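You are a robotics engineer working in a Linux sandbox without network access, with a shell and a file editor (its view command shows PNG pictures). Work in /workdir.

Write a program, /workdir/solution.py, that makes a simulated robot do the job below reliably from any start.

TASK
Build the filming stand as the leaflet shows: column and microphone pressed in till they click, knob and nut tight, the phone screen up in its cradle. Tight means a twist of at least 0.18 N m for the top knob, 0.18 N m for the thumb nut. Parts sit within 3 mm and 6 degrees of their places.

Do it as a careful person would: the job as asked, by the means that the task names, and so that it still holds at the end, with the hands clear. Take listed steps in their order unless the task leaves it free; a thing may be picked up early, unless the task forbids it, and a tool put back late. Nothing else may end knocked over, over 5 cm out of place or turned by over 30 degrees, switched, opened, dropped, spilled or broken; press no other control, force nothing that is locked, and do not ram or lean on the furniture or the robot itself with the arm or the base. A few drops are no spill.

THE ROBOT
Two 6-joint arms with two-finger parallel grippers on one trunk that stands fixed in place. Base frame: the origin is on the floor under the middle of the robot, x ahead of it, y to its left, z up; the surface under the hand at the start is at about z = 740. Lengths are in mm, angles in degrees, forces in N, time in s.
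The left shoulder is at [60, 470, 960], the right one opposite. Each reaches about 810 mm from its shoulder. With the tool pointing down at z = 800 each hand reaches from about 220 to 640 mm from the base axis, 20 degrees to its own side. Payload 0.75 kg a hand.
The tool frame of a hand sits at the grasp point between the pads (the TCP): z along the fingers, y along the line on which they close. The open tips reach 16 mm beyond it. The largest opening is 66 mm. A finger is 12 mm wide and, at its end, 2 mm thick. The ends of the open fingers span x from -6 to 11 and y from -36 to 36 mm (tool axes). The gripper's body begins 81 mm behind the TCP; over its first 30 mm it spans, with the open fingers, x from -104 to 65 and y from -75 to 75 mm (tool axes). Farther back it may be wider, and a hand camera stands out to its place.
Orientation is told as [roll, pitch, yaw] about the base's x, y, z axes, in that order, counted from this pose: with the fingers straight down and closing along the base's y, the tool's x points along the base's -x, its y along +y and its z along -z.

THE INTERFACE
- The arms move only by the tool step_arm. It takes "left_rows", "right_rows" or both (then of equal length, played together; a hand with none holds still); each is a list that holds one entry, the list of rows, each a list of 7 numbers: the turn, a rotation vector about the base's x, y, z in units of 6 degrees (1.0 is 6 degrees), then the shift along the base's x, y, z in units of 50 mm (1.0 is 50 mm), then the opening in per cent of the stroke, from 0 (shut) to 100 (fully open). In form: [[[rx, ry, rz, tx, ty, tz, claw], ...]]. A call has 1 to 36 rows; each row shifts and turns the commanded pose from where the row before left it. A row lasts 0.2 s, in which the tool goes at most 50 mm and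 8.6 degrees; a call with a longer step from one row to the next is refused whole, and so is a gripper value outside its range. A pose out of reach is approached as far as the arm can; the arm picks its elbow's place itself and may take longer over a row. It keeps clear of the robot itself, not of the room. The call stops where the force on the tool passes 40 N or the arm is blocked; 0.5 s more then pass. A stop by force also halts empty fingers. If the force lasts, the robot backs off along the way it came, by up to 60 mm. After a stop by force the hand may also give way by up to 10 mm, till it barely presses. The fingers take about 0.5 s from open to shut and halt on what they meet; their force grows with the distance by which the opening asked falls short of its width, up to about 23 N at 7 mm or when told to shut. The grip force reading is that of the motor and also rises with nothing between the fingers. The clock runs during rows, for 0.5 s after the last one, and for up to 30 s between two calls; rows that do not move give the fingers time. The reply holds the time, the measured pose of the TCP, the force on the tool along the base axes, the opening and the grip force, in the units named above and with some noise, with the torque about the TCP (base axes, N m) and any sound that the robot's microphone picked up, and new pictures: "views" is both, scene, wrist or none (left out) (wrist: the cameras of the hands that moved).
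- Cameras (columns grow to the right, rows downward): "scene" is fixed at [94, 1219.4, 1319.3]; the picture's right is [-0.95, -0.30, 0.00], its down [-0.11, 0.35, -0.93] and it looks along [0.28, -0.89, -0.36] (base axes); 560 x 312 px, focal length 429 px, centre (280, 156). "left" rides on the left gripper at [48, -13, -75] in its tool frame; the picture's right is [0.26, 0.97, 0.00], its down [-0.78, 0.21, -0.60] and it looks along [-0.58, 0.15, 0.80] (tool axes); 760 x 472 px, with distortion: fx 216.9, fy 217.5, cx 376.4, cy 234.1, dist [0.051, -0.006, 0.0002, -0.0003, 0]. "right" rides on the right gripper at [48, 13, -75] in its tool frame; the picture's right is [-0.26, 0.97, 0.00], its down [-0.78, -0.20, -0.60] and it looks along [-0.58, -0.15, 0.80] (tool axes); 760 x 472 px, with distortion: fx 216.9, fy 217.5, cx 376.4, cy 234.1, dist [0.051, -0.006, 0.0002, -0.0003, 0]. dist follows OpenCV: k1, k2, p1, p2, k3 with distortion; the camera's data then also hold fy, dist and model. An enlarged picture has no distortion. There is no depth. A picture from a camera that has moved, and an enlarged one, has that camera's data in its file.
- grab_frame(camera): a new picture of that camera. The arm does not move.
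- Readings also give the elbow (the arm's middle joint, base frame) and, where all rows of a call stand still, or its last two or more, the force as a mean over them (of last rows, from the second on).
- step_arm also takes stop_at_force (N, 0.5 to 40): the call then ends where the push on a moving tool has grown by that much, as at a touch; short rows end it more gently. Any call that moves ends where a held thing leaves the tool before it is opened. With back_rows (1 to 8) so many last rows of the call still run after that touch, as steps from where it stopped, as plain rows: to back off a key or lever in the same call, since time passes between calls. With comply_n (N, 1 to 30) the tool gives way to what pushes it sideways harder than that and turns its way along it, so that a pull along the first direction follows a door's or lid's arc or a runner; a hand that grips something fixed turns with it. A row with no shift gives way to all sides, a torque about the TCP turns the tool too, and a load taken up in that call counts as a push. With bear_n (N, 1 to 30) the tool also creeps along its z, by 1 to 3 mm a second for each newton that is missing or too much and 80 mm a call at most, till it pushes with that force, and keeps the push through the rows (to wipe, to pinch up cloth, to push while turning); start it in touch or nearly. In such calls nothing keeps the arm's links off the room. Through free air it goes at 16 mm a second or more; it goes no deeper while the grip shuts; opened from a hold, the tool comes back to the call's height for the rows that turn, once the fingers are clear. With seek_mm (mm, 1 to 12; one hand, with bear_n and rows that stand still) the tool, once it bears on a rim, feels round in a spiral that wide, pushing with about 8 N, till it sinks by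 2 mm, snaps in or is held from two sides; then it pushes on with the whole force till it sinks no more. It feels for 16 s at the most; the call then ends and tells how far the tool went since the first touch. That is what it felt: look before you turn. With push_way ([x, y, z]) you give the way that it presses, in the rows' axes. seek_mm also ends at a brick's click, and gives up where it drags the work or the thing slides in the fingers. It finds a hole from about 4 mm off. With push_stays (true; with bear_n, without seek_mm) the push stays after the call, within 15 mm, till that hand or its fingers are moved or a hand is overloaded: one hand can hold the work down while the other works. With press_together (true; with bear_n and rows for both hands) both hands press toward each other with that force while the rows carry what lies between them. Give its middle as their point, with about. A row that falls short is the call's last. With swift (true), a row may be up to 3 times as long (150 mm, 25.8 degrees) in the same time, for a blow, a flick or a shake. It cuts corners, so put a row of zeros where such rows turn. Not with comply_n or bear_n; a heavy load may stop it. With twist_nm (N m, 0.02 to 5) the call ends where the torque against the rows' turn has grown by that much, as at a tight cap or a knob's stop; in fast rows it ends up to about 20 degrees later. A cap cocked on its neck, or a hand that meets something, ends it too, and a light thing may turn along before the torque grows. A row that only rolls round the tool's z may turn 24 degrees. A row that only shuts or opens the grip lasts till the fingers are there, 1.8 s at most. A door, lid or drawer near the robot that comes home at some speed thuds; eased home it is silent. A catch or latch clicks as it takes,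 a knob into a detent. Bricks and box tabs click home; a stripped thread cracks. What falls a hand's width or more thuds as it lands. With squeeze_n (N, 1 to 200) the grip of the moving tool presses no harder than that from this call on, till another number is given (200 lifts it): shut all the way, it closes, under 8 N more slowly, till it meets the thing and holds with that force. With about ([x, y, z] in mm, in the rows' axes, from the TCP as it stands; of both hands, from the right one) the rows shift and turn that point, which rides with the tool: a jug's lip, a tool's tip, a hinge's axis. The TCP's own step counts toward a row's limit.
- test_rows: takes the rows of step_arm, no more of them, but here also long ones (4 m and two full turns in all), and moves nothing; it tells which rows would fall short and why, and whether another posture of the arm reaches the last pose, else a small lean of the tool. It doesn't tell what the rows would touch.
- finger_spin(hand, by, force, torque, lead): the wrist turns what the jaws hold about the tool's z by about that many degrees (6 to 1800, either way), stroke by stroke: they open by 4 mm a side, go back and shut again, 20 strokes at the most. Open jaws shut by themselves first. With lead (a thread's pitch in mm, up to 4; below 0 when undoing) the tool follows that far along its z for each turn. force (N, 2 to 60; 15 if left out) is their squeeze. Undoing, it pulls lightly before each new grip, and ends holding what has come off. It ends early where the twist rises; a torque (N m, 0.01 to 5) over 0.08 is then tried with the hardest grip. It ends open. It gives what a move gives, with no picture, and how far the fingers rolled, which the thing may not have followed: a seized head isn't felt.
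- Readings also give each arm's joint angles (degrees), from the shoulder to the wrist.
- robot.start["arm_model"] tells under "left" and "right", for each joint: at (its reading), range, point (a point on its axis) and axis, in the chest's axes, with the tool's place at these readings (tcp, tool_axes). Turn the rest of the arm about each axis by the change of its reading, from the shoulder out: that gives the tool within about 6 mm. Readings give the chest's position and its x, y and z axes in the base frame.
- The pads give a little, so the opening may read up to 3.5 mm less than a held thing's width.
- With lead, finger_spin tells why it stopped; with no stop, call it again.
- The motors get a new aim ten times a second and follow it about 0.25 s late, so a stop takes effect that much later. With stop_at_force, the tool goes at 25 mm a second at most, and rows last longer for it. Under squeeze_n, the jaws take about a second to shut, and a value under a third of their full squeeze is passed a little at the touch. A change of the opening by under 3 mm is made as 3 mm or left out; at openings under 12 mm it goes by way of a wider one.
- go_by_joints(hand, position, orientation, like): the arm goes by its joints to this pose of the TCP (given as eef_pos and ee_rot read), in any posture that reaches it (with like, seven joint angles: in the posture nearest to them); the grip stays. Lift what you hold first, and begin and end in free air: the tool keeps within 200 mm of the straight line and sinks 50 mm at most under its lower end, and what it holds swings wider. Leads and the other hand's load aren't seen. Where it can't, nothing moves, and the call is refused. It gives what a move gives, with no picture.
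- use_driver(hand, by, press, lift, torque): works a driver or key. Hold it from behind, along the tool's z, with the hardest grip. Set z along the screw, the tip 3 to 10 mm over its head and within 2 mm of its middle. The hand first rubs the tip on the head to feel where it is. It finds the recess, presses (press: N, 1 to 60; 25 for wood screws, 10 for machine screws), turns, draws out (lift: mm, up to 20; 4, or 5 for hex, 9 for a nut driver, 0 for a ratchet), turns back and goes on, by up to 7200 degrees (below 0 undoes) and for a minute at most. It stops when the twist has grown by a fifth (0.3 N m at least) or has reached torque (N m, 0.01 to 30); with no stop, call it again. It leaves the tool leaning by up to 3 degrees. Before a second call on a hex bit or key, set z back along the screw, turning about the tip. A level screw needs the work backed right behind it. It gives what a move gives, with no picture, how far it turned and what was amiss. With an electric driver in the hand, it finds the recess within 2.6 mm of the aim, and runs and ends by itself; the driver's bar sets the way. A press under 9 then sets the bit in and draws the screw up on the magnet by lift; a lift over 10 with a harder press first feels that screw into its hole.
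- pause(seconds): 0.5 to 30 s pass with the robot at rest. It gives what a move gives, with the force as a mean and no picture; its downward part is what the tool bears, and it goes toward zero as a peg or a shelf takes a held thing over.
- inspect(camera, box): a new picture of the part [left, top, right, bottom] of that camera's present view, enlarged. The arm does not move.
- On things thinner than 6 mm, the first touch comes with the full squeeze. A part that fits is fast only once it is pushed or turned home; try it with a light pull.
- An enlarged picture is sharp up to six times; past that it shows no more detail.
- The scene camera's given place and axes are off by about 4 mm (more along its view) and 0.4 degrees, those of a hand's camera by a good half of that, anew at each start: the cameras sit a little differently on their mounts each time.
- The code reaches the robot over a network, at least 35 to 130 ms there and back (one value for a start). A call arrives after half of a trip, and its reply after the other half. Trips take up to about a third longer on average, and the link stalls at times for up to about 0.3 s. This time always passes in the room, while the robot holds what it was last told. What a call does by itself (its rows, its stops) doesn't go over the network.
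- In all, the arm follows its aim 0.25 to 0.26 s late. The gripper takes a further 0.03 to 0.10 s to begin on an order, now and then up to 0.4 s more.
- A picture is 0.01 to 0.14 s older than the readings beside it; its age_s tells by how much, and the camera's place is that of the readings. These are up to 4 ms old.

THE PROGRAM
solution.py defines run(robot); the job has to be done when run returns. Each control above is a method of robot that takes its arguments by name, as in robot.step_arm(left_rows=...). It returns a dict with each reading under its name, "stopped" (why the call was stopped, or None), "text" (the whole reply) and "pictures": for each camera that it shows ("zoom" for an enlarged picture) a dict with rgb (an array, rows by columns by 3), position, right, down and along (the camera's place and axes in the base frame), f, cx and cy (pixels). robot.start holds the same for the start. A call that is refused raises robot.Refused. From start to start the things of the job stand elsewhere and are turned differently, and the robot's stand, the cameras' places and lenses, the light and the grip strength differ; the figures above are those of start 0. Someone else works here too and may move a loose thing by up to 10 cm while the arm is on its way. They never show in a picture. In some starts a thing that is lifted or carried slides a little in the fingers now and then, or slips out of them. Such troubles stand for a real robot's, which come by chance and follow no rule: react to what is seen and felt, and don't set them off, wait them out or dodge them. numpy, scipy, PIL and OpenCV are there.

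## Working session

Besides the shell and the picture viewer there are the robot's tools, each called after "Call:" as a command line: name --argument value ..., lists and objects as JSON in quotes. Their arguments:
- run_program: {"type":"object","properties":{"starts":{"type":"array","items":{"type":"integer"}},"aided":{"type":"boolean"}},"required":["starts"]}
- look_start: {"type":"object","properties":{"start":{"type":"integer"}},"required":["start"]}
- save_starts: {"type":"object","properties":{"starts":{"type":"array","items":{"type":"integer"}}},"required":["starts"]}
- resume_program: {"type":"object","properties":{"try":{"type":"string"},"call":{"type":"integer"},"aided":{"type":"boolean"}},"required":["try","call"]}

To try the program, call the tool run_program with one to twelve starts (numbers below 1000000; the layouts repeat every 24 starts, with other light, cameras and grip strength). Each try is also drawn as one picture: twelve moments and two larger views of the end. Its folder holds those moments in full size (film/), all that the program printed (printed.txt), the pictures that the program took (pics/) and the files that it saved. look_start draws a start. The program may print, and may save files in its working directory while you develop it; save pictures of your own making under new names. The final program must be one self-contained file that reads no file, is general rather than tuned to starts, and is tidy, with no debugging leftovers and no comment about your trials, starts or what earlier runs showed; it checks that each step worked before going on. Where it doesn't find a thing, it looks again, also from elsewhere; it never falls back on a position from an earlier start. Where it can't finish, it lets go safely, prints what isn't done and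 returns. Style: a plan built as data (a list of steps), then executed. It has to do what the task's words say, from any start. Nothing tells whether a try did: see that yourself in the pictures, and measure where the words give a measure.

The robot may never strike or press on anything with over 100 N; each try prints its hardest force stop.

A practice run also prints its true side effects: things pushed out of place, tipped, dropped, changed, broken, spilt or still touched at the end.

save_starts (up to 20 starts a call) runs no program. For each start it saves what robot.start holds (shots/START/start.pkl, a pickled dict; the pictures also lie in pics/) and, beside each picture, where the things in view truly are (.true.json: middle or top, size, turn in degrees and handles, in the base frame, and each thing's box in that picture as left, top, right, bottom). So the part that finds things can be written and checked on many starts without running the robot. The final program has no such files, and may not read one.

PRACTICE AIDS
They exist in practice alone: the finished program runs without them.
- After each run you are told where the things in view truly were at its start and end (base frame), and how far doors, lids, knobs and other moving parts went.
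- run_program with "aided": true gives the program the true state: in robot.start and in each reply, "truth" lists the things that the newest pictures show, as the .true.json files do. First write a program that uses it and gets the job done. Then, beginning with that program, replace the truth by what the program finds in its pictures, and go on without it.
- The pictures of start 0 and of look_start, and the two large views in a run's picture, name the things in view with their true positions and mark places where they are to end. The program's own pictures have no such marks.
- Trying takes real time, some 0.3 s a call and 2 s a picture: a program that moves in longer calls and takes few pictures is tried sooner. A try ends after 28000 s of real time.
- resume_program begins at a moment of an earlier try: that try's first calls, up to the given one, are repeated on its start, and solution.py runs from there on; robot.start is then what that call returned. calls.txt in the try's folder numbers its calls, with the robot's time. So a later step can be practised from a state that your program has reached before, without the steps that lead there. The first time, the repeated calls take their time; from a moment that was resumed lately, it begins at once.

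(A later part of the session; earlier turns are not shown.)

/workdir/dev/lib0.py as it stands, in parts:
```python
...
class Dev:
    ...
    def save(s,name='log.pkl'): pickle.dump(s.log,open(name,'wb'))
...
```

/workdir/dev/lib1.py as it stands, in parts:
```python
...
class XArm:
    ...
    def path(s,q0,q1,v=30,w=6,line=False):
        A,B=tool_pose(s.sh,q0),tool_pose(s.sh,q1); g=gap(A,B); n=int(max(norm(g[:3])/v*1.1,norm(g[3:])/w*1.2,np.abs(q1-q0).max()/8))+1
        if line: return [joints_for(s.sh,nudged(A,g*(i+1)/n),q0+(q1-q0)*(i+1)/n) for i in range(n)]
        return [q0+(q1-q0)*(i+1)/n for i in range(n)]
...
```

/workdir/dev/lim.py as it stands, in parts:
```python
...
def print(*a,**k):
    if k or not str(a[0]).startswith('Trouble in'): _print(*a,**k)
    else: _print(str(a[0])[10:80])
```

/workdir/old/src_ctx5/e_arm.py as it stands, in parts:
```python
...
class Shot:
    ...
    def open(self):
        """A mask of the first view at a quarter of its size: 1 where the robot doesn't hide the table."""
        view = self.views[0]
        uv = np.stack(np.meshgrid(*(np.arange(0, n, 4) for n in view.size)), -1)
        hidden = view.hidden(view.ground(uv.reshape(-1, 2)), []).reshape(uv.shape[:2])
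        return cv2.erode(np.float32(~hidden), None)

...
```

View /workdir/runs/047_start407/film.png

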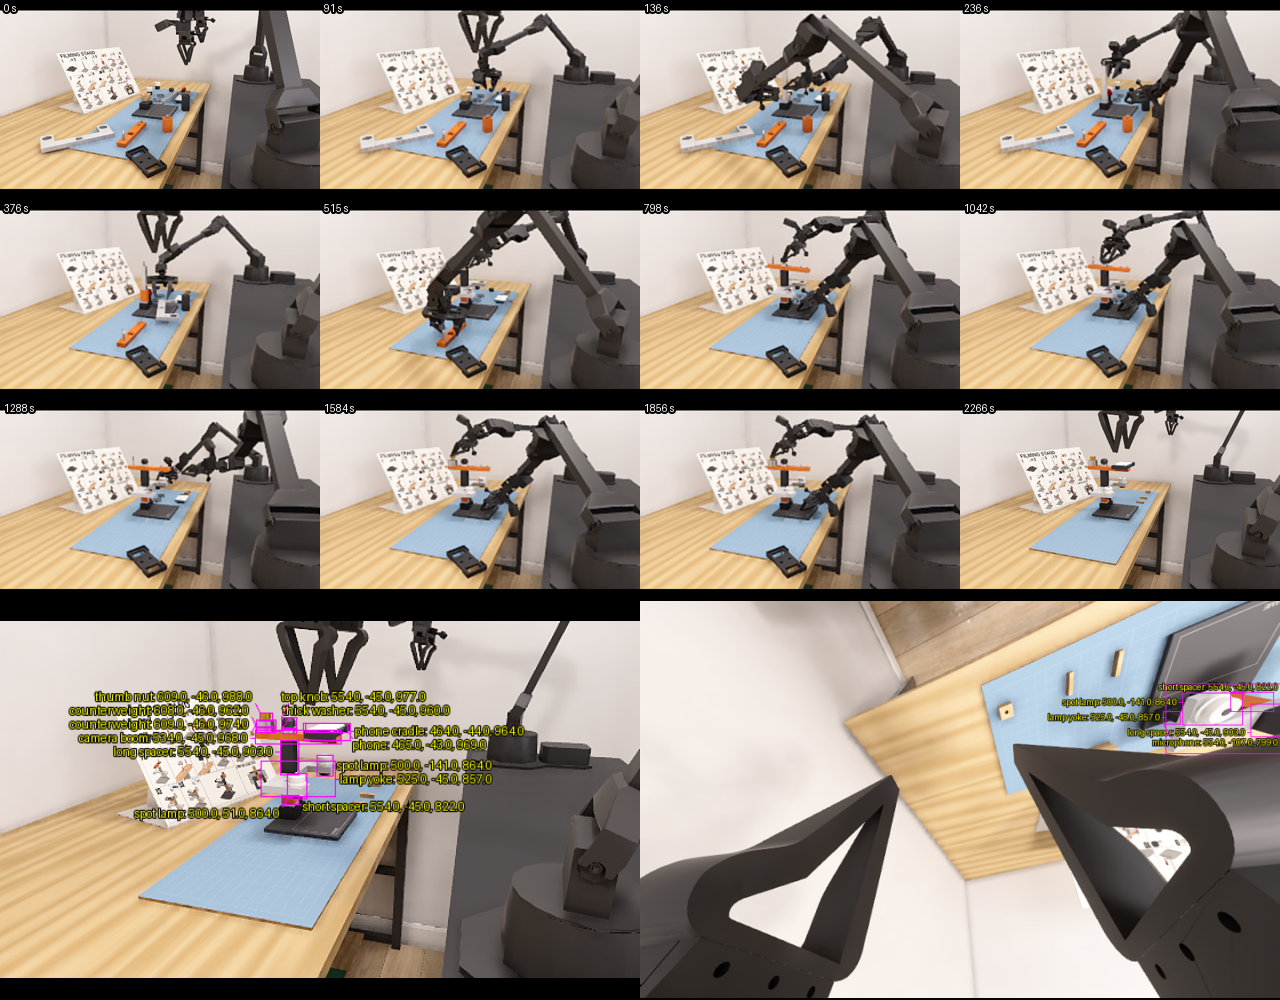

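View /workdir/runs/047_start411/film.png

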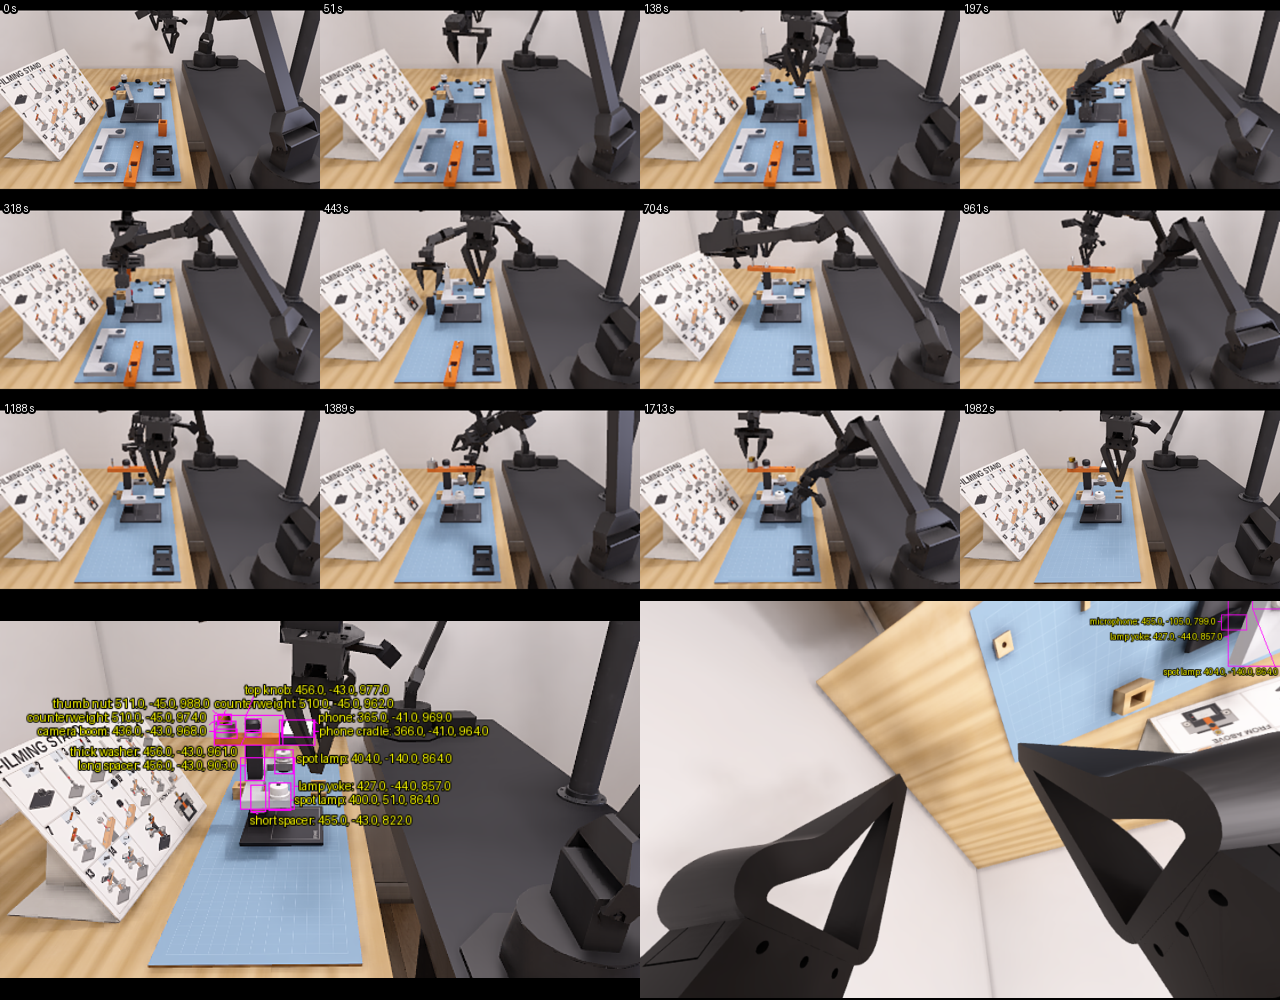

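```bash
cd /workdir; for s in 406 407 408 409 410 411; do echo == $s; cat runs/047_start$s/printed.txt; ls runs/047_start$s runs/047_start$s/film | tr '\n' ' '; echo; done; head -5 runs/047_start411/calls.txt | cut -c1-300; grep -i -n "heard\|thud\|crack\|click" runs/047_start4*/calls.txt | cut -c1-220 | head -40; df -h /workdir | tail -1
```

```text
== 406
Trouble in 'fit short spacer': the right arm can't reach that far
runs/047_start406: calls.txt film film.png pics printed.txt solution.py  runs/047_start406/film: 00_0s.png 01_94s.png 02_153s.png 03_215s.png 04_341s.png 05_567s.png 06_868s.png 07_1129s.png 08_1389s.png 09_1624s.png 10_2001s.png 11_2363s.png 
== 407
Trouble in 'fit phone': the phone doesn't show clearly over its seat
runs/047_start407: calls.txt film film.png pics printed.txt solution.py  runs/047_start407/film: 00_0s.png 01_91s.png 02_136s.png 03_236s.png 04_376s.png 05_515s.png 06_798s.png 07_1042s.png 08_1288s.png 09_1584s.png 10_1856s.png 11_2266s.png 
== 408
runs/047_start408: calls.txt film film.png pics printed.txt solution.py  runs/047_start408/film: 00_0s.png 01_91s.png 02_149s.png 03_215s.png 04_337s.png 05_522s.png 06_817s.png 07_1068s.png 08_1315s.png 09_1539s.png 10_1900s.png 11_2257s.png 
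== 409
runs/047_start409: calls.txt film film.png pics printed.txt solution.py  runs/047_start409/film: 00_0s.png 01_93s.png 02_132s.png 03_215s.png 04_349s.png 05_485s.png 06_746s.png 07_969s.png 08_1193s.png 09_1471s.png 10_1718s.png 11_2078s.png 
== 410
runs/047_start410: calls.txt film film.png pics printed.txt solution.py  runs/047_start410/film: 00_0s.png 01_49s.png 02_132s.png 03_191s.png 04_318s.png 05_439s.png 06_674s.png 07_923s.png 08_1138s.png 09_1330s.png 10_1639s.png 11_1917s.png 
== 411
Trouble in 'fit boom': the left arm was stopped (stopped in row 7 (left hand): the held thing left the tool; the commanded pose is now the measured one)
runs/047_start411: calls.txt film film.png pics printed.txt solution.py  runs/047_start411/film: 00_0s.png 01_51s.png 02_138s.png 03_197s.png 04_318s.png 05_443s.png 06_704s.png 07_961s.png 08_1188s.png 09_1389s.png 10_1713s.png 11_1982s.png 
1 1.1 s go_by_joints
2 3.6 s step_arm
3 3.7 s grab_frame
4 3.8 s inspect
5 7.5 s step_arm
/dev/vda        252G   13G   69G  16% /
```

Call:
run_program --starts '[412,413,414,415,416,417]'

```text
start 412: the program ran to its end; ended at 2050 s after 1096 calls; force stops 0; side effects: none; picture: runs/048_start412/film.png
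truly, at the start (base frame, mm): short spacer middle [334.0, 139.0, 773.0], turned 156.0 degrees; long spacer middle [443.0, 343.0, 783.0], turned -41.0 degrees; lamp yoke middle [585.0, 303.0, 754.0], turned 57.0 degrees; spot lamp middle [584.0, -289.0, 769.0], turned 24.0 degrees; spot lamp middle [534.0, -433.0, 769.0], turned 117.0 degrees; camera boom middle [453.0, 205.0, 774.0], turned 0.0 degrees; thick washer middle [514.0, -342.0, 750.0], turned -3.0 degrees; counterweight middle [518.0, -203.0, 752.0], turned 8.0 degrees; counterweight middle [512.0, -290.0, 752.0], turned -93.0 degrees; phone cradle middle [331.0, 285.0, 753.0], turned 104.0 degrees; phone middle [375.0, -245.0, 762.0], turned -90.0 degrees; square column middle [598.0, -371.0, 758.0], turned -36.0 degrees; top knob middle [452.0, -377.0, 758.0], turned -141.0 degrees; thumb nut middle [448.0, -208.0, 754.0], turned -92.0 degrees; microphone middle [281.0, -398.0, 750.0], turned 18.0 degrees; stand base middle [450.0, -45.0, 767.0], turned -90.0 degrees
truly, at the end (base frame, mm): short spacer middle [507.0, -44.0, 822.0], turned -180.0 degrees; long spacer middle [507.0, -44.0, 903.0], turned -1.0 degrees; lamp yoke middle [478.0, -44.0, 857.0], turned -90.0 degrees; spot lamp middle [453.0, -140.0, 864.0], turned -136.0 degrees; spot lamp middle [453.0, 52.0, 864.0], turned 28.0 degrees; camera boom middle [487.0, -44.0, 968.0], turned -91.0 degrees; thick washer middle [507.0, -44.0, 961.0], turned -46.0 degrees; phone cradle middle [417.0, -42.0, 964.0], turned 89.0 degrees; phone middle [416.0, -42.0, 969.0], turned -91.0 degrees; square column middle [507.0, -44.0, 869.0], turned -89.0 degrees; top knob middle [507.0, -44.0, 977.0], turned 103.0 degrees; thumb nut middle [562.0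, -45.0, 988.0], turned 141.0 degrees; microphone middle [507.0, -106.0, 799.0], turned 62.0 degrees
Trouble in 'fit nut': the right arm was stopped (stopped in row 5 (right hand): the held thing left the tool; the commanded pose is now the measured one)

start 413: the program ran to its end; ended at 2532 s after 1294 calls; force stops 0; side effects: none; picture: runs/048_start413/film.png
truly, at the start (base frame, mm): short spacer middle [374.0, 70.0, 773.0], turned 76.0 degrees; long spacer middle [366.0, -52.0, 783.0], turned -90.0 degrees; lamp yoke middle [579.0, 403.0, 754.0], turned 89.0 degrees; spot lamp middle [601.0, -178.0, 769.0], turned 124.0 degrees; spot lamp middle [533.0, -265.0, 769.0], turned -66.0 degrees; camera boom middle [503.0, 305.0, 774.0], turned 0.0 degrees; thick washer middle [637.0, -327.0, 750.0], turned 88.0 degrees; counterweight middle [525.0, -100.0, 752.0], turned -90.0 degrees; counterweight middle [525.0, -175.0, 752.0], turned -90.0 degrees; phone cradle middle [371.0, 224.0, 753.0], turned 93.0 degrees; phone middle [425.0, -145.0, 762.0], turned -90.0 degrees; square column middle [665.0, -161.0, 757.0], turned 17.0 degrees; top knob middle [384.0, -257.0, 758.0], turned 94.0 degrees; thumb nut middle [374.0, -334.0, 754.0], turned -124.0 degrees; microphone middle [476.0, -296.0, 756.0], turned -76.0 degrees; stand base middle [500.0, 55.0, 767.0], turned -90.0 degrees
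truly, at the end (base frame, mm): short spacer middle [553.0, 51.0, 822.0], turned 91.0 degrees; long spacer middle [553.0, 52.0, 903.0], turned 0.0 degrees; lamp yoke middle [525.0, 51.0, 857.0], turned -89.0 degrees; spot lamp middle [499.0, 147.0, 864.0], turned -48.0 degrees; spot lamp middle [501.0, -45.0, 864.0], turned -62.0 degrees; camera boom middle [533.0, 52.0, 968.0], turned -90.0 degrees; thick washer middle [554.0, 52.0, 961.0], turned 101.0 degrees; counterweight middle [608.0, 51.0, 974.0], turned 168.0 degrees; counterweight middle [609.0, 51.0, 962.0], turned 137.0 degrees; phone cradle middle [463.0, 52.0, 964.0], turned -91.0 degrees; phone middle [463.0, 53.0, 969.0], turned -91.0 degrees; square column middle [553.0, 52.0, 869.0], turned 92.0 degrees; top knob middle [553.0, 52.0, 977.0], turned 98.0 degrees; thumb nut middle [608.0, 51.0, 988.0], turned 54.0 degrees; microphone middle [554.0, -10.0, 799.0], turned -174.0 degrees
Trouble in 'fit washer': the washer doesn't get to its seat
Trouble in 'fit weight': the weight is not where it was
Trouble in 'fit nut': the nut doesn't show clearly over its seat

start 414: the program ran to its end; ended at 2366 s after 1220 calls; force stops 1, the hardest at 40 N; side effects: none; picture: runs/048_start414/film.png
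truly, at the start (base frame, mm): short spacer middle [459.0, 386.0, 773.0], turned -119.0 degrees; long spacer middle [570.0, 7.0, 783.0], turned -100.0 degrees; lamp yoke middle [548.0, 267.0, 754.0], turned -90.0 degrees; spot lamp middle [552.0, -388.0, 769.0], turned 44.0 degrees; spot lamp middle [584.0, -309.0, 769.0], turned 116.0 degrees; camera boom middle [449.0, 205.0, 774.0], turned -4.0 degrees; thick washer middle [322.0, -178.0, 750.0], turned 54.0 degrees; counterweight middle [441.0, -163.0, 752.0], turned 173.0 degrees; counterweight middle [447.0, -270.0, 752.0], turned 151.0 degrees; phone cradle middle [338.0, 247.0, 753.0], turned -68.0 degrees; phone middle [375.0, -195.0, 762.0], turned -90.0 degrees; square column middle [493.0, -210.0, 759.0], turned 107.0 degrees; top knob middle [460.0, -340.0, 758.0], turned -67.0 degrees; thumb nut middle [520.0, -154.0, 754.0], turned 80.0 degrees; microphone middle [383.0, -321.0, 756.0], turned -18.0 degrees; stand base middle [450.0, 5.0, 767.0], turned -90.0 degrees
truly, at the end (base frame, mm): short spacer middle [505.0, 6.0, 822.0], turned 1.0 degrees; long spacer middle [505.0, 6.0, 903.0], turned -90.0 degrees; lamp yoke middle [476.0, 5.0, 857.0], turned -89.0 degrees; spot lamp middle [453.0, -91.0, 864.0], turned -137.0 degrees; spot lamp middle [451.0, 101.0, 864.0], turned -164.0 degrees; camera boom middle [485.0, 6.0, 968.0], turned -91.0 degrees; thick washer middle [505.0, 6.0, 961.0], turned 72.0 degrees; counterweight middle [560.0, 5.0, 974.0], turned 73.0 degrees; counterweight middle [560.0, 5.0, 962.0], turned 32.0 degrees; phone cradle middle [415.0, 7.0, 964.0], turned 89.0 degrees; phone middle [416.0, 7.0, 969.0], turned -91.0 degrees; square column middle [505.0, 6.0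, 869.0], turned -88.0 degrees; top knob middle [505.0, 6.0, 977.0], turned 171.0 degrees; thumb nut middle [560.0, 5.0, 988.0], turned 1.0 degrees; microphone middle [506.0, -56.0, 799.0], turned -97.0 degrees
Trouble in 'fit nut': the fingers don't get round the nut
Trouble in 'fit nut': the right arm was stopped (stopped in row 5 (right hand): the force on the tool passed its limit at 40 N (the readings are from after the stop); the commanded pose is now the measured one)

start 415: the program ran to its end; ended at 2140 s after 1163 calls; force stops 0; side effects: none; picture: runs/048_start415/film.png
truly, at the start (base frame, mm): short spacer middle [629.0, -83.0, 773.0], turned 8.0 degrees; long spacer middle [429.0, 189.0, 783.0], turned -86.0 degrees; lamp yoke middle [643.0, 171.0, 754.0], turned -84.0 degrees; spot lamp middle [637.0, -392.0, 769.0], turned -16.0 degrees; spot lamp middle [580.0, -476.0, 769.0], turned 151.0 degrees; camera boom middle [520.0, 229.0, 774.0], turned 11.0 degrees; thick washer middle [452.0, -388.0, 750.0], turned 23.0 degrees; counterweight middle [499.0, -256.0, 752.0], turned 133.0 degrees; counterweight middle [491.0, -322.0, 752.0], turned 167.0 degrees; phone cradle middle [385.0, 287.0, 753.0], turned -79.0 degrees; phone middle [425.0, -295.0, 762.0], turned -90.0 degrees; square column middle [615.0, -260.0, 859.0], turned -90.0 degrees; top knob middle [562.0, -369.0, 758.0], turned -4.0 degrees; thumb nut middle [370.0, -465.0, 754.0], turned 11.0 degrees; microphone middle [385.0, -413.0, 756.0], turned 145.0 degrees; stand base middle [500.0, -95.0, 767.0], turned -90.0 degrees
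truly, at the end (base frame, mm): short spacer middle [555.0, -95.0, 822.0], turned -89.0 degrees; long spacer middle [555.0, -95.0, 903.0], turned 90.0 degrees; lamp yoke middle [526.0, -96.0, 857.0], turned -89.0 degrees; spot lamp middle [499.0, -1.0, 864.0], turned 11.0 degrees; spot lamp middle [502.0, -192.0, 864.0], turned 161.0 degrees; camera boom middle [535.0, -95.0, 968.0], turned -90.0 degrees; thick washer middle [555.0, -95.0, 960.0], turned -39.0 degrees; counterweight middle [610.0, -95.0, 962.0], turned 23.0 degrees; counterweight middle [610.0, -95.0, 974.0], turned 64.0 degrees; phone cradle middle [465.0, -94.0, 964.0], turned -91.0 degrees; phone middle [465.0, -94.0, 969.0], turned -91.0 degrees; square column middle [555.0, -95.0, 869.0], turned -89.0 degrees; top knob middle [555.0, -95.0, 977.0], turned -11.0 degrees; thumb nut middle [610.0, -95.0, 988.0], turned 9.0 degrees; microphone middle [555.0, -157.0, 799.0], turned 173.0 degrees
Trouble in 'fit column': the short spacer is not where it was

start 416: the program ran to its end; ended at 2091 s after 1162 calls; force stops 0; side effects: none; picture: runs/048_start416/film.png
truly, at the start (base frame, mm): short spacer middle [373.0, 193.0, 773.0], turned 100.0 degrees; long spacer middle [660.0, 120.0, 783.0], turned 179.0 degrees; lamp yoke middle [598.0, 267.0, 754.0], turned -90.0 degrees; spot lamp middle [584.0, -224.0, 769.0], turned 71.0 degrees; spot lamp middle [594.0, -291.0, 769.0], turned 43.0 degrees; camera boom middle [503.0, 255.0, 774.0], turned 0.0 degrees; thick washer middle [622.0, -380.0, 750.0], turned -97.0 degrees; counterweight middle [503.0, -169.0, 752.0], turned 5.0 degrees; counterweight middle [517.0, -243.0, 752.0], turned 1.0 degrees; phone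 cradle middle [415.0, 320.0, 753.0], turned -90.0 degrees; phone middle [425.0, -195.0, 762.0], turned -90.0 degrees; square column middle [475.0, -307.0, 759.0], turned 98.0 degrees; top knob middle [552.0, -366.0, 758.0], turned 5.0 degrees; thumb nut middle [359.0, -145.0, 752.0], turned -159.0 degrees; microphone middle [349.0, -325.0, 752.0], turned -51.0 degrees; stand base middle [500.0, 5.0, 767.0], turned -90.0 degrees
truly, at the end (base frame, mm): long spacer middle [556.0, 9.0, 903.0], turned -180.0 degrees; lamp yoke middle [527.0, 9.0, 857.0], turned -90.0 degrees; spot lamp middle [503.0, -86.0, 864.0], turned 78.0 degrees; spot lamp middle [502.0, 105.0, 864.0], turned 52.0 degrees; camera boom middle [536.0, 9.0, 968.0], turned -90.0 degrees; thick washer middle [557.0, 10.0, 961.0], turned -128.0 degrees; counterweight middle [611.0, 9.0, 974.0], turned -67.0 degrees; counterweight middle [611.0, 9.0, 962.0], turned -62.0 degrees; phone cradle middle [466.0, 10.0, 964.0], turned -90.0 degrees; phone middle [466.0, 9.0, 969.0], turned -91.0 degrees; top knob middle [556.0, 9.0, 977.0], turned -112.0 degrees; thumb nut middle [611.0, 9.0, 988.0], turned 33.0 degrees; microphone middle [557.0, -53.0, 799.0], turned 73.0 degrees

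start 417: the program ran to its end; ended at 2067 s after 1115 calls; force stops 0; side effects: none; picture: runs/048_start417/film.png
truly, at the start (base frame, mm): short spacer middle [394.0, 295.0, 773.0], turned 93.0 degrees; long spacer middle [543.0, -47.0, 783.0], turned -83.0 degrees; lamp yoke middle [556.0, 329.0, 754.0], turned 14.0 degrees; spot lamp middle [557.0, -316.0, 769.0], turned 84.0 degrees; spot lamp middle [545.0, -390.0, 769.0], turned -153.0 degrees; camera boom middle [555.0, 134.0, 774.0], turned 173.0 degrees; thick washer middle [497.0, -305.0, 750.0], turned 141.0 degrees; counterweight middle [425.0, -150.0, 752.0], turned -90.0 degrees; counterweight middle [413.0, -223.0, 752.0], turned 165.0 degrees; phone cradle middle [315.0, 320.0, 753.0], turned -90.0 degrees; phone middle [325.0, -195.0, 762.0], turned -90.0 degrees; square column middle [560.0, -179.0, 758.0], turned 5.0 degrees; top knob middle [463.0, -358.0, 758.0], turned 165.0 degrees; thumb nut middle [356.0, -327.0, 754.0], turned -10.0 degrees; microphone middle [426.0, -279.0, 756.0], turned -24.0 degrees; stand base middle [400.0, 5.0, 767.0], turned -90.0 degrees
truly, at the end (base frame, mm): short spacer middle [453.0, 1.0, 822.0], turned 90.0 degrees; long spacer middle [453.0, 1.0, 903.0], turned -89.0 degrees; lamp yoke middle [424.0, 0.0, 857.0], turned -89.0 degrees; spot lamp middle [401.0, -96.0, 864.0], turned -92.0 degrees; spot lamp middle [398.0, 95.0, 864.0], turned 130.0 degrees; camera boom middle [433.0, 0.0, 968.0], turned -89.0 degrees; thick washer middle [453.0, 1.0, 961.0], turned -178.0 degrees; counterweight middle [509.0, 2.0, 962.0], turned -160.0 degrees; counterweight middle [508.0, 2.0, 974.0], turned 155.0 degrees; phone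 cradle middle [363.0, -1.0, 964.0], turned 91.0 degrees; phone middle [362.0, 0.0, 969.0], turned -89.0 degrees; square column middle [453.0, 1.0, 869.0], turned -178.0 degrees; top knob middle [453.0, 1.0, 977.0], turned 38.0 degrees; thumb nut middle [508.0, 2.0, 988.0], turned 77.0 degrees; microphone middle [453.0, -61.0, 799.0], turned -80.0 degrees
Trouble in 'fit column': the fingers don't get round the column
Trouble in 'fit short spacer': the short spacer is not where it was
```

View /workdir/runs/048_start412/film.png

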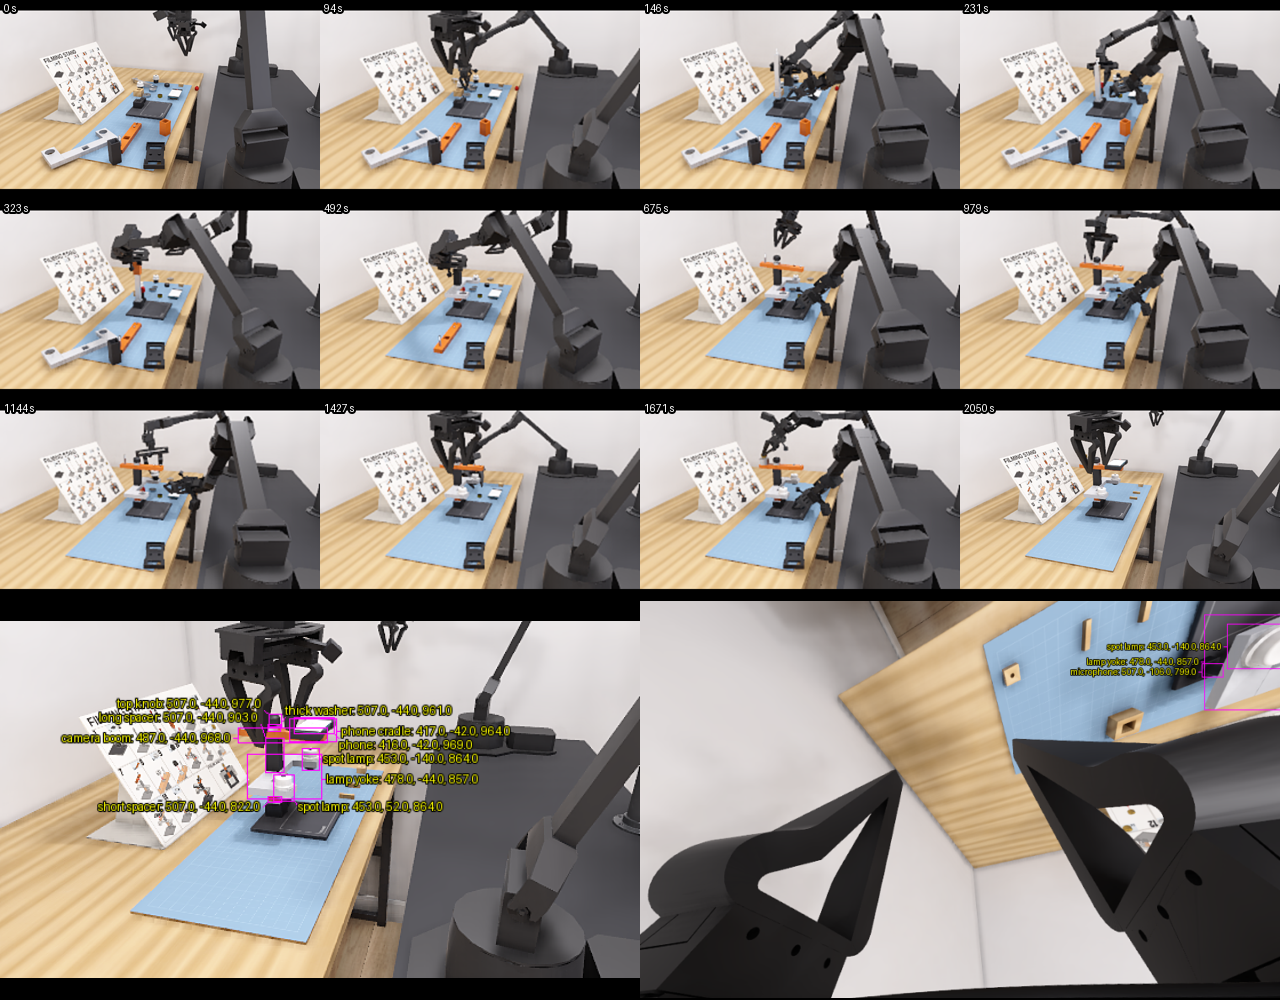

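```bash
cd /workdir; ls runs/048_start412/pics | wc -l; ls runs/048_start412/pics | tail -30 | tr '\n' ' '; echo; grep -n -v "step_arm$\|inspect$\|grab_frame$" runs/048_start414/calls.txt | head -20; ls runs/048_start414/pics | wc -l
```

```text
442
860_zoom.json 860_zoom.png 862_zoom.json 862_zoom.png 863_zoom.json 863_zoom.png 865_zoom.json 865_zoom.png 866_zoom.json 866_zoom.png 879_zoom.json 879_zoom.png 880_zoom.json 880_zoom.png 883_zoom.json 883_zoom.png 884_left.json 884_left.png 895_zoom.json 895_zoom.png 896_right.json 896_right.png 942_zoom.json 942_zoom.png 943_right.json 943_right.png 986_zoom.json 986_zoom.png 987_right.json 987_right.png 
1:1 1.0 s go_by_joints
18:18 33.0 s go_by_joints
793:793 1462.3 s go_by_joints
798:798 1468.5 s go_by_joints
841:841 1571.2 s go_by_joints
846:846 1577.5 s go_by_joints
1215:1215 2353.4 s go_by_joints
1216:1216 2354.3 s go_by_joints
1217:1217 2355.2 s go_by_joints
1218:1218 2356.0 s go_by_joints
492
```

```bash
cd /workdir && cat > dev/mont.py <<'E'
import sys,glob,os,re
from PIL import Image,ImageDraw
run,a,b,out=sys.argv[1],int(sys.argv[2]),int(sys.argv[3]),sys.argv[4]
cols=int(sys.argv[5]) if len(sys.argv)>5 else 3
fs=sorted((int(os.path.basename(f).split('_')[0]),f) for f in glob.glob(f'/workdir/runs/{run}/pics/*.png'))
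fs=[(n,f) for n,f in fs if a<=n<=b]
w=1500//cols; h=w*472//760
M=Image.new('RGB',(w*cols,h*((len(fs)+cols-1)//cols)))
for i,(n,f) in enumerate(fs):
    im=Image.open(f).convert('RGB').resize((w,h)); ImageDraw.Draw(im).text((3,3),os.path.basename(f),fill=(255,0,0)); M.paste(im,(i%cols*w,i//cols*h))
M.save(out); print([os.path.basename(f) for _,f in fs])
E
python3 dev/mont.py 048_start412 1020 1100 /tmp/a.png 4; python3 dev/mont.py 048_start414 780 845 /tmp/b.png 5
```

```text
['1091_zoom.png', '1092_right.png', '1097_zoom.png']
['785_zoom.png', '788_zoom.png', '790_zoom.png', '791_zoom.png', '793_zoom.png', '794_zoom.png', '808_zoom.png', '809_zoom.png', '811_zoom.png', '819_zoom.png', '821_zoom.png', '822_zoom.png', '823_zoom.png', '825_zoom.png', '826_zoom.png', '838_zoom.png', '839_zoom.png', '841_zoom.png']
```

View /tmp/a.png

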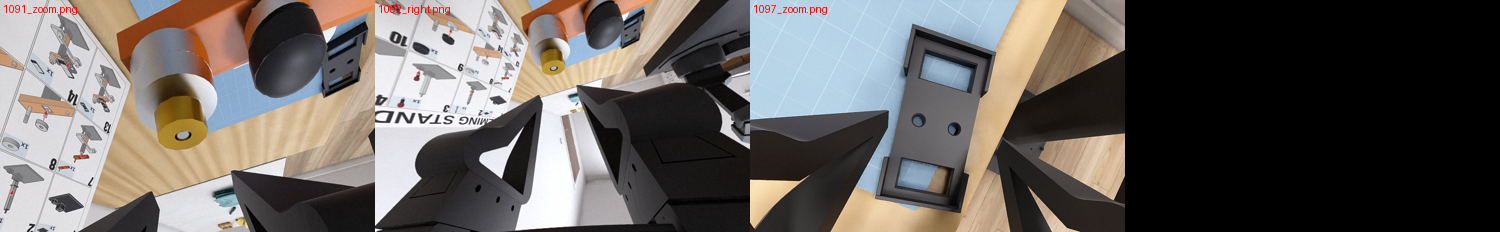

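View /tmp/b.png

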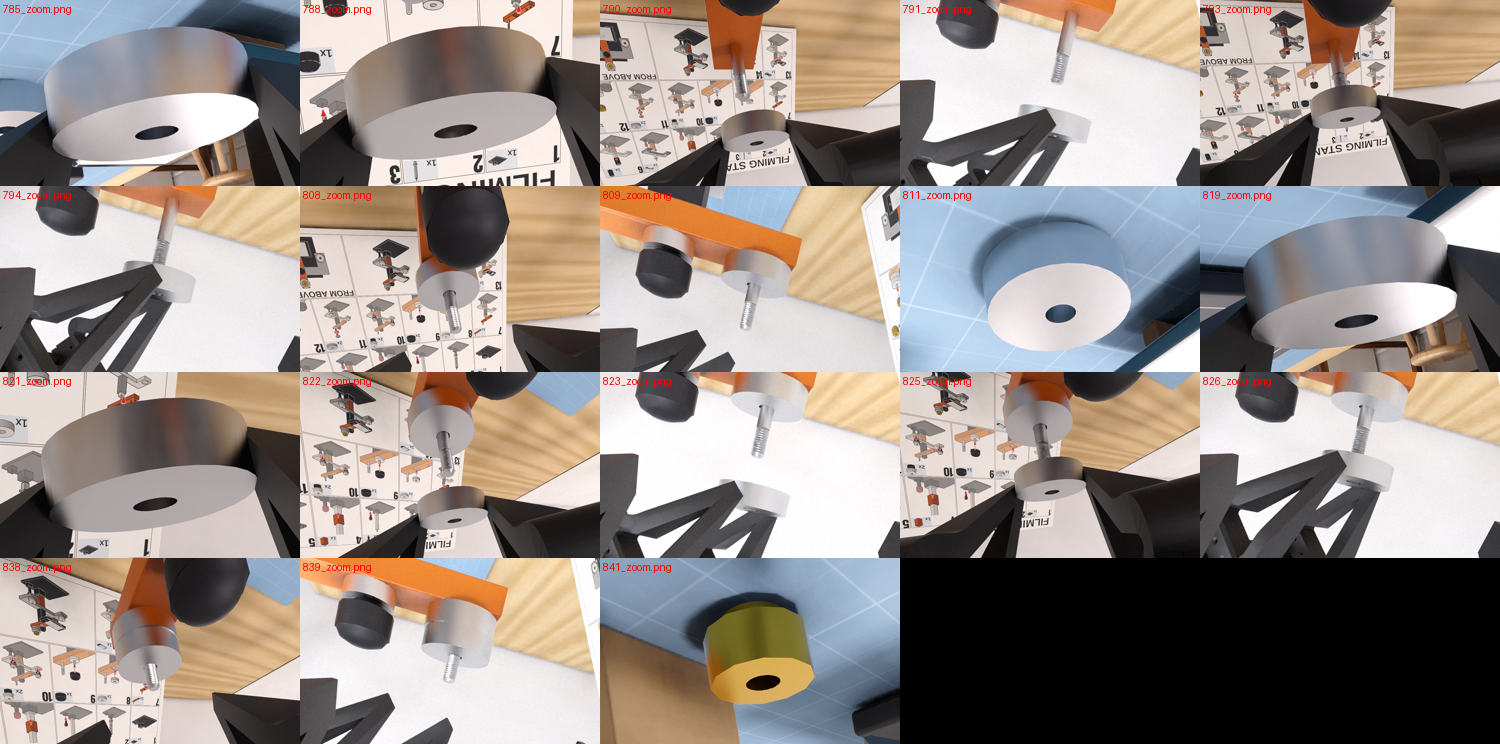

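```bash
cd /workdir && python3 dev/mont.py 048_start414 841 975 /tmp/b.png 6; sed -n 783,846p runs/048_start414/calls.txt | tr '\n' ';'; cat src/g_room.py | head -120
```

```text
['841_zoom.png', '858_right.png', '859_zoom.png', '861_right.png', '862_zoom.png', '864_right.png', '865_zoom.png', '867_right.png', '868_zoom.png', '870_right.png', '871_zoom.png', '874_left.png', '875_zoom.png', '877_left.png', '878_zoom.png', '880_left.png', '881_zoom.png', '883_left.png', '884_zoom.png', '886_left.png', '887_zoom.png', '891_zoom.png', '906_right.png', '907_zoom.png', '909_right.png', '910_zoom.png', '912_right.png', '913_zoom.png', '915_right.png', '916_zoom.png', '918_right.png', '919_zoom.png', '922_left.png', '923_zoom.png', '925_left.png', '926_zoom.png', '928_left.png', '929_zoom.png', '931_left.png', '932_zoom.png', '934_left.png', '935_zoom.png', '939_zoom.png', '948_zoom.png', '950_zoom.png', '952_zoom.png', '953_zoom.png', '955_zoom.png', '956_zoom.png', '969_zoom.png', '970_zoom.png', '973_zoom.png', '974_left.png']
783 1445.7 s inspect;784 1445.9 s inspect;785 1451.8 s step_arm;786 1452.0 s inspect;787 1453.5 s step_arm;788 1455.0 s step_arm;789 1456.4 s step_arm;790 1458.1 s step_arm;791 1459.7 s step_arm;792 1461.3 s step_arm;793 1462.3 s go_by_joints;794 1463.5 s step_arm;795 1464.3 s step_arm;796 1466.4 s step_arm;797 1467.6 s step_arm;798 1468.5 s go_by_joints;799 1473.4 s step_arm;800 1478.7 s step_arm;801 1482.0 s step_arm;802 1482.1 s grab_frame;803 1482.2 s inspect;804 1486.3 s step_arm;805 1486.5 s grab_frame;806 1486.7 s inspect;807 1490.3 s step_arm;808 1490.5 s grab_frame;809 1490.7 s inspect;810 1497.5 s step_arm;811 1497.7 s grab_frame;812 1497.8 s inspect;813 1503.1 s step_arm;814 1503.3 s grab_frame;815 1503.4 s inspect;816 1507.1 s step_arm;817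 1510.0 s step_arm;818 1510.1 s grab_frame;819 1510.3 s inspect;820 1514.6 s step_arm;821 1514.7 s grab_frame;822 1514.9 s inspect;823 1518.6 s step_arm;824 1518.7 s grab_frame;825 1518.9 s inspect;826 1525.8 s step_arm;827 1525.9 s grab_frame;828 1526.1 s inspect;829 1531.4 s step_arm;830 1531.5 s grab_frame;831 1531.7 s inspect;832 1535.0 s step_arm;833 1560.6 s step_arm;834 1560.7 s inspect;835 1562.3 s step_arm;836 1563.7 s step_arm;837 1565.2 s step_arm;838 1566.8 s step_arm;839 1568.5 s step_arm;840 1570.2 s step_arm;841 1571.2 s go_by_joints;842 1572.5 s step_arm;843 1573.3 s step_arm;844 1575.4 s step_arm;845 1576.6 s step_arm;846 1577.5 s go_by_joints;# ---------------------------------------------------------------------------
# The room: what stands where, and ways through it
# ---------------------------------------------------------------------------
BACK_OFF, LIFT = 45.0, 40.0


def cheapest(costs, surcharge, slack=0.0, most=None):
    """The index of the least cost plus surcharge(index), which is dear to reckon; None if all are infinite.

    One that is within slack of the least will do, and so will the best of the most likely ones."""
    least, choice = np.inf, None
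    for i in np.argsort(costs)[:most]:
        if not costs[i] + slack < least:
            break
        total = costs[i] + surcharge(i)
        if total < least:
            least, choice = total, i
    return choice


def crowding(room, least, ample, price):
    """The cost of so little room: nothing where it is ample, the price at the least, infinite below that."""
    return np.where(room >= least, price * ((ample - np.minimum(room, ample)) / (ample - least)) ** 2, np.inf)


def strain(q):
    """The cost of a posture: infinite out of reach, and rising near the joints' limits."""
    room = np.minimum(q - JOINT_LOW, JOINT_HIGH - q) / (10, 12.5, 14, 40, 16, 25)
    return np.where(leeway(q) > 0, np.maximum(1 - room, 0) ** 2 @ (20, 35, 20, 20, 20, 20), np.inf)


def travel_length(a, b):
    """About how many millimetres the hand's parts go from one posture to another."""
    return np.linalg.norm((a - b) * (8, 8, 7, 4, 4, 3), axis=-1)


def exposure(places):
    """The cost of carrying a thing through these places, by how far it could fall and how near to the table's edge."""
    heights, inside = places[:, 2].clip(1), places[:, 0] - TABLE_FRONT
    return heights / 40 + 40 * np.clip(1 - (inside - 20) / (0.6 * heights), 0, 1)


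class Room:
    # Ways out of a tight place: so far up, toward the shoulder and back along the tool
    LIFTS = ((0, 0, 0), (40, 0, 0), (10, 0, 50), (90, 0, 0), (70, 20, 70), (160, 0, 0), (160, 60, 0), (140, 40, 90),
             (250, 130, 0), (320, 240, 0))

    def __init__(self, arms):
        self.arms = arms
        self.table, self.wall = Body("table", TABLE_SHAPE), Body("wall", WALL_SHAPE)
        self.stand = Body("stand", STAND_SHAPE)
        self.things, self.built, self.shunned = [Body("unseen", UNSEEN_SHAPE)], [], []

    def locate_stand(self):
        right, left = sorted(self.arms, key=lambda arm: -arm.sign)
        across = left.root[:3, 3] - right.root[:3, 3]
        T = spin(2, np.degrees(np.arctan2(-across[0], across[1])))
        self.stand.T = shifted(T, right.root[:3, 3] - apply(T, right.shoulder[:3, 3]))

    @property
    def standing(self):
        return [body for body in self.things if all(body is not arm.held for arm in self.arms)]

    def obstacles(self, but=None):
        return [self.table, self.wall, self.stand] + [body for body in self.standing if body is not but]

    def loose(self, kind):
        return [body for body in self.things if body.name == kind and body not in self.built]

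    def check_load(self, arm):
        """Forgets a part that has left the fingers."""
        if arm.held and arm.width < 3:
            self.things.remove(arm.held)
            arm.held = None

    def seat(self, step):
        """A step's host, and the pose in which its part is to sit."""
        host = next(body for body in self.built if body.name == step.host)
        return host, host.world @ pose(step.seat)

    def lift_for(self, part, least=LIFT):
        """How far a part has to rise to be free of what it sits in or on."""
        lifts = least + np.arange(0, 200, 10)
        free = clearance([(part.shape, shifted(part.world, np.outer(lifts, Z)))], self.obstacles(part), 7) > 6
        return lifts[free.argmax()]

    def raised(self, arm, q, height, pull, back):
        """The posture with the tool drawn back, higher and nearer to the shoulder, or nearer still if it must be."""
        T = arm.frames(q)[-1] @ pose(-back * Z)
        inward = unit((arm.root[:3, 3] - T[:3, 3]) * (1, 1, 0))
        options = arm.joints(shifted(T, height * Z + np.outer(pull + np.arange(0, 300, 10), inward)))
        options = options[options[:, 2] > min(q[2], JOINT_LOW[2] + 6) - 1]
        if height == 0 or not len(options):
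            return q
        lifted = np.clip(options[0], JOINT_LOW, JOINT_HIGH)
        if np.abs(lifted - q)[[3, 5]].max() > 60:
            lifted[3:] = q[3:]
        return lifted

    def room_for(self, arm, q, opening, cap=30):
        return clearance(arm.movers(q, opening, arm.load), self.obstacles() + arm.other.bodies, cap)

    def way_out(self, arm, q, is_free):
        """Postures from q on, found by groping at random, to one from which the arm can rise freely."""
        ways, latest = [[q]], [q]
        for aim in np.random.default_rng(0).uniform(JOINT_LOW, JOINT_HIGH, (500, 6)):
            if latest and is_free(latest[-1], self.raised(arm, latest[-1], *self.LIFTS[-2])):
                return latest
            way = ways[travel_length(np.array([way[-1] for way in ways]), aim).argmin()]
            step = way[-1] + (aim - way[-1]) * 40 / travel_length(aim, way[-1])
            latest = way + [step] if is_free(way[-1], step) else []
            ways += [latest] * bool(latest)
        return [q]

    def route(self, arm, goal, opening):
        """A way from the arm's posture to the goal, lifted at either end as far as need be; the fingers change to
        the opening on its middle leg. Returns its postures, and the opening and the room in each."""
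        ends = ((arm.q, arm.width), (goal, opening))
        allowances = [(q, self.room_for(arm, q, width)[0] - 1.5) for q, width in ends]
```

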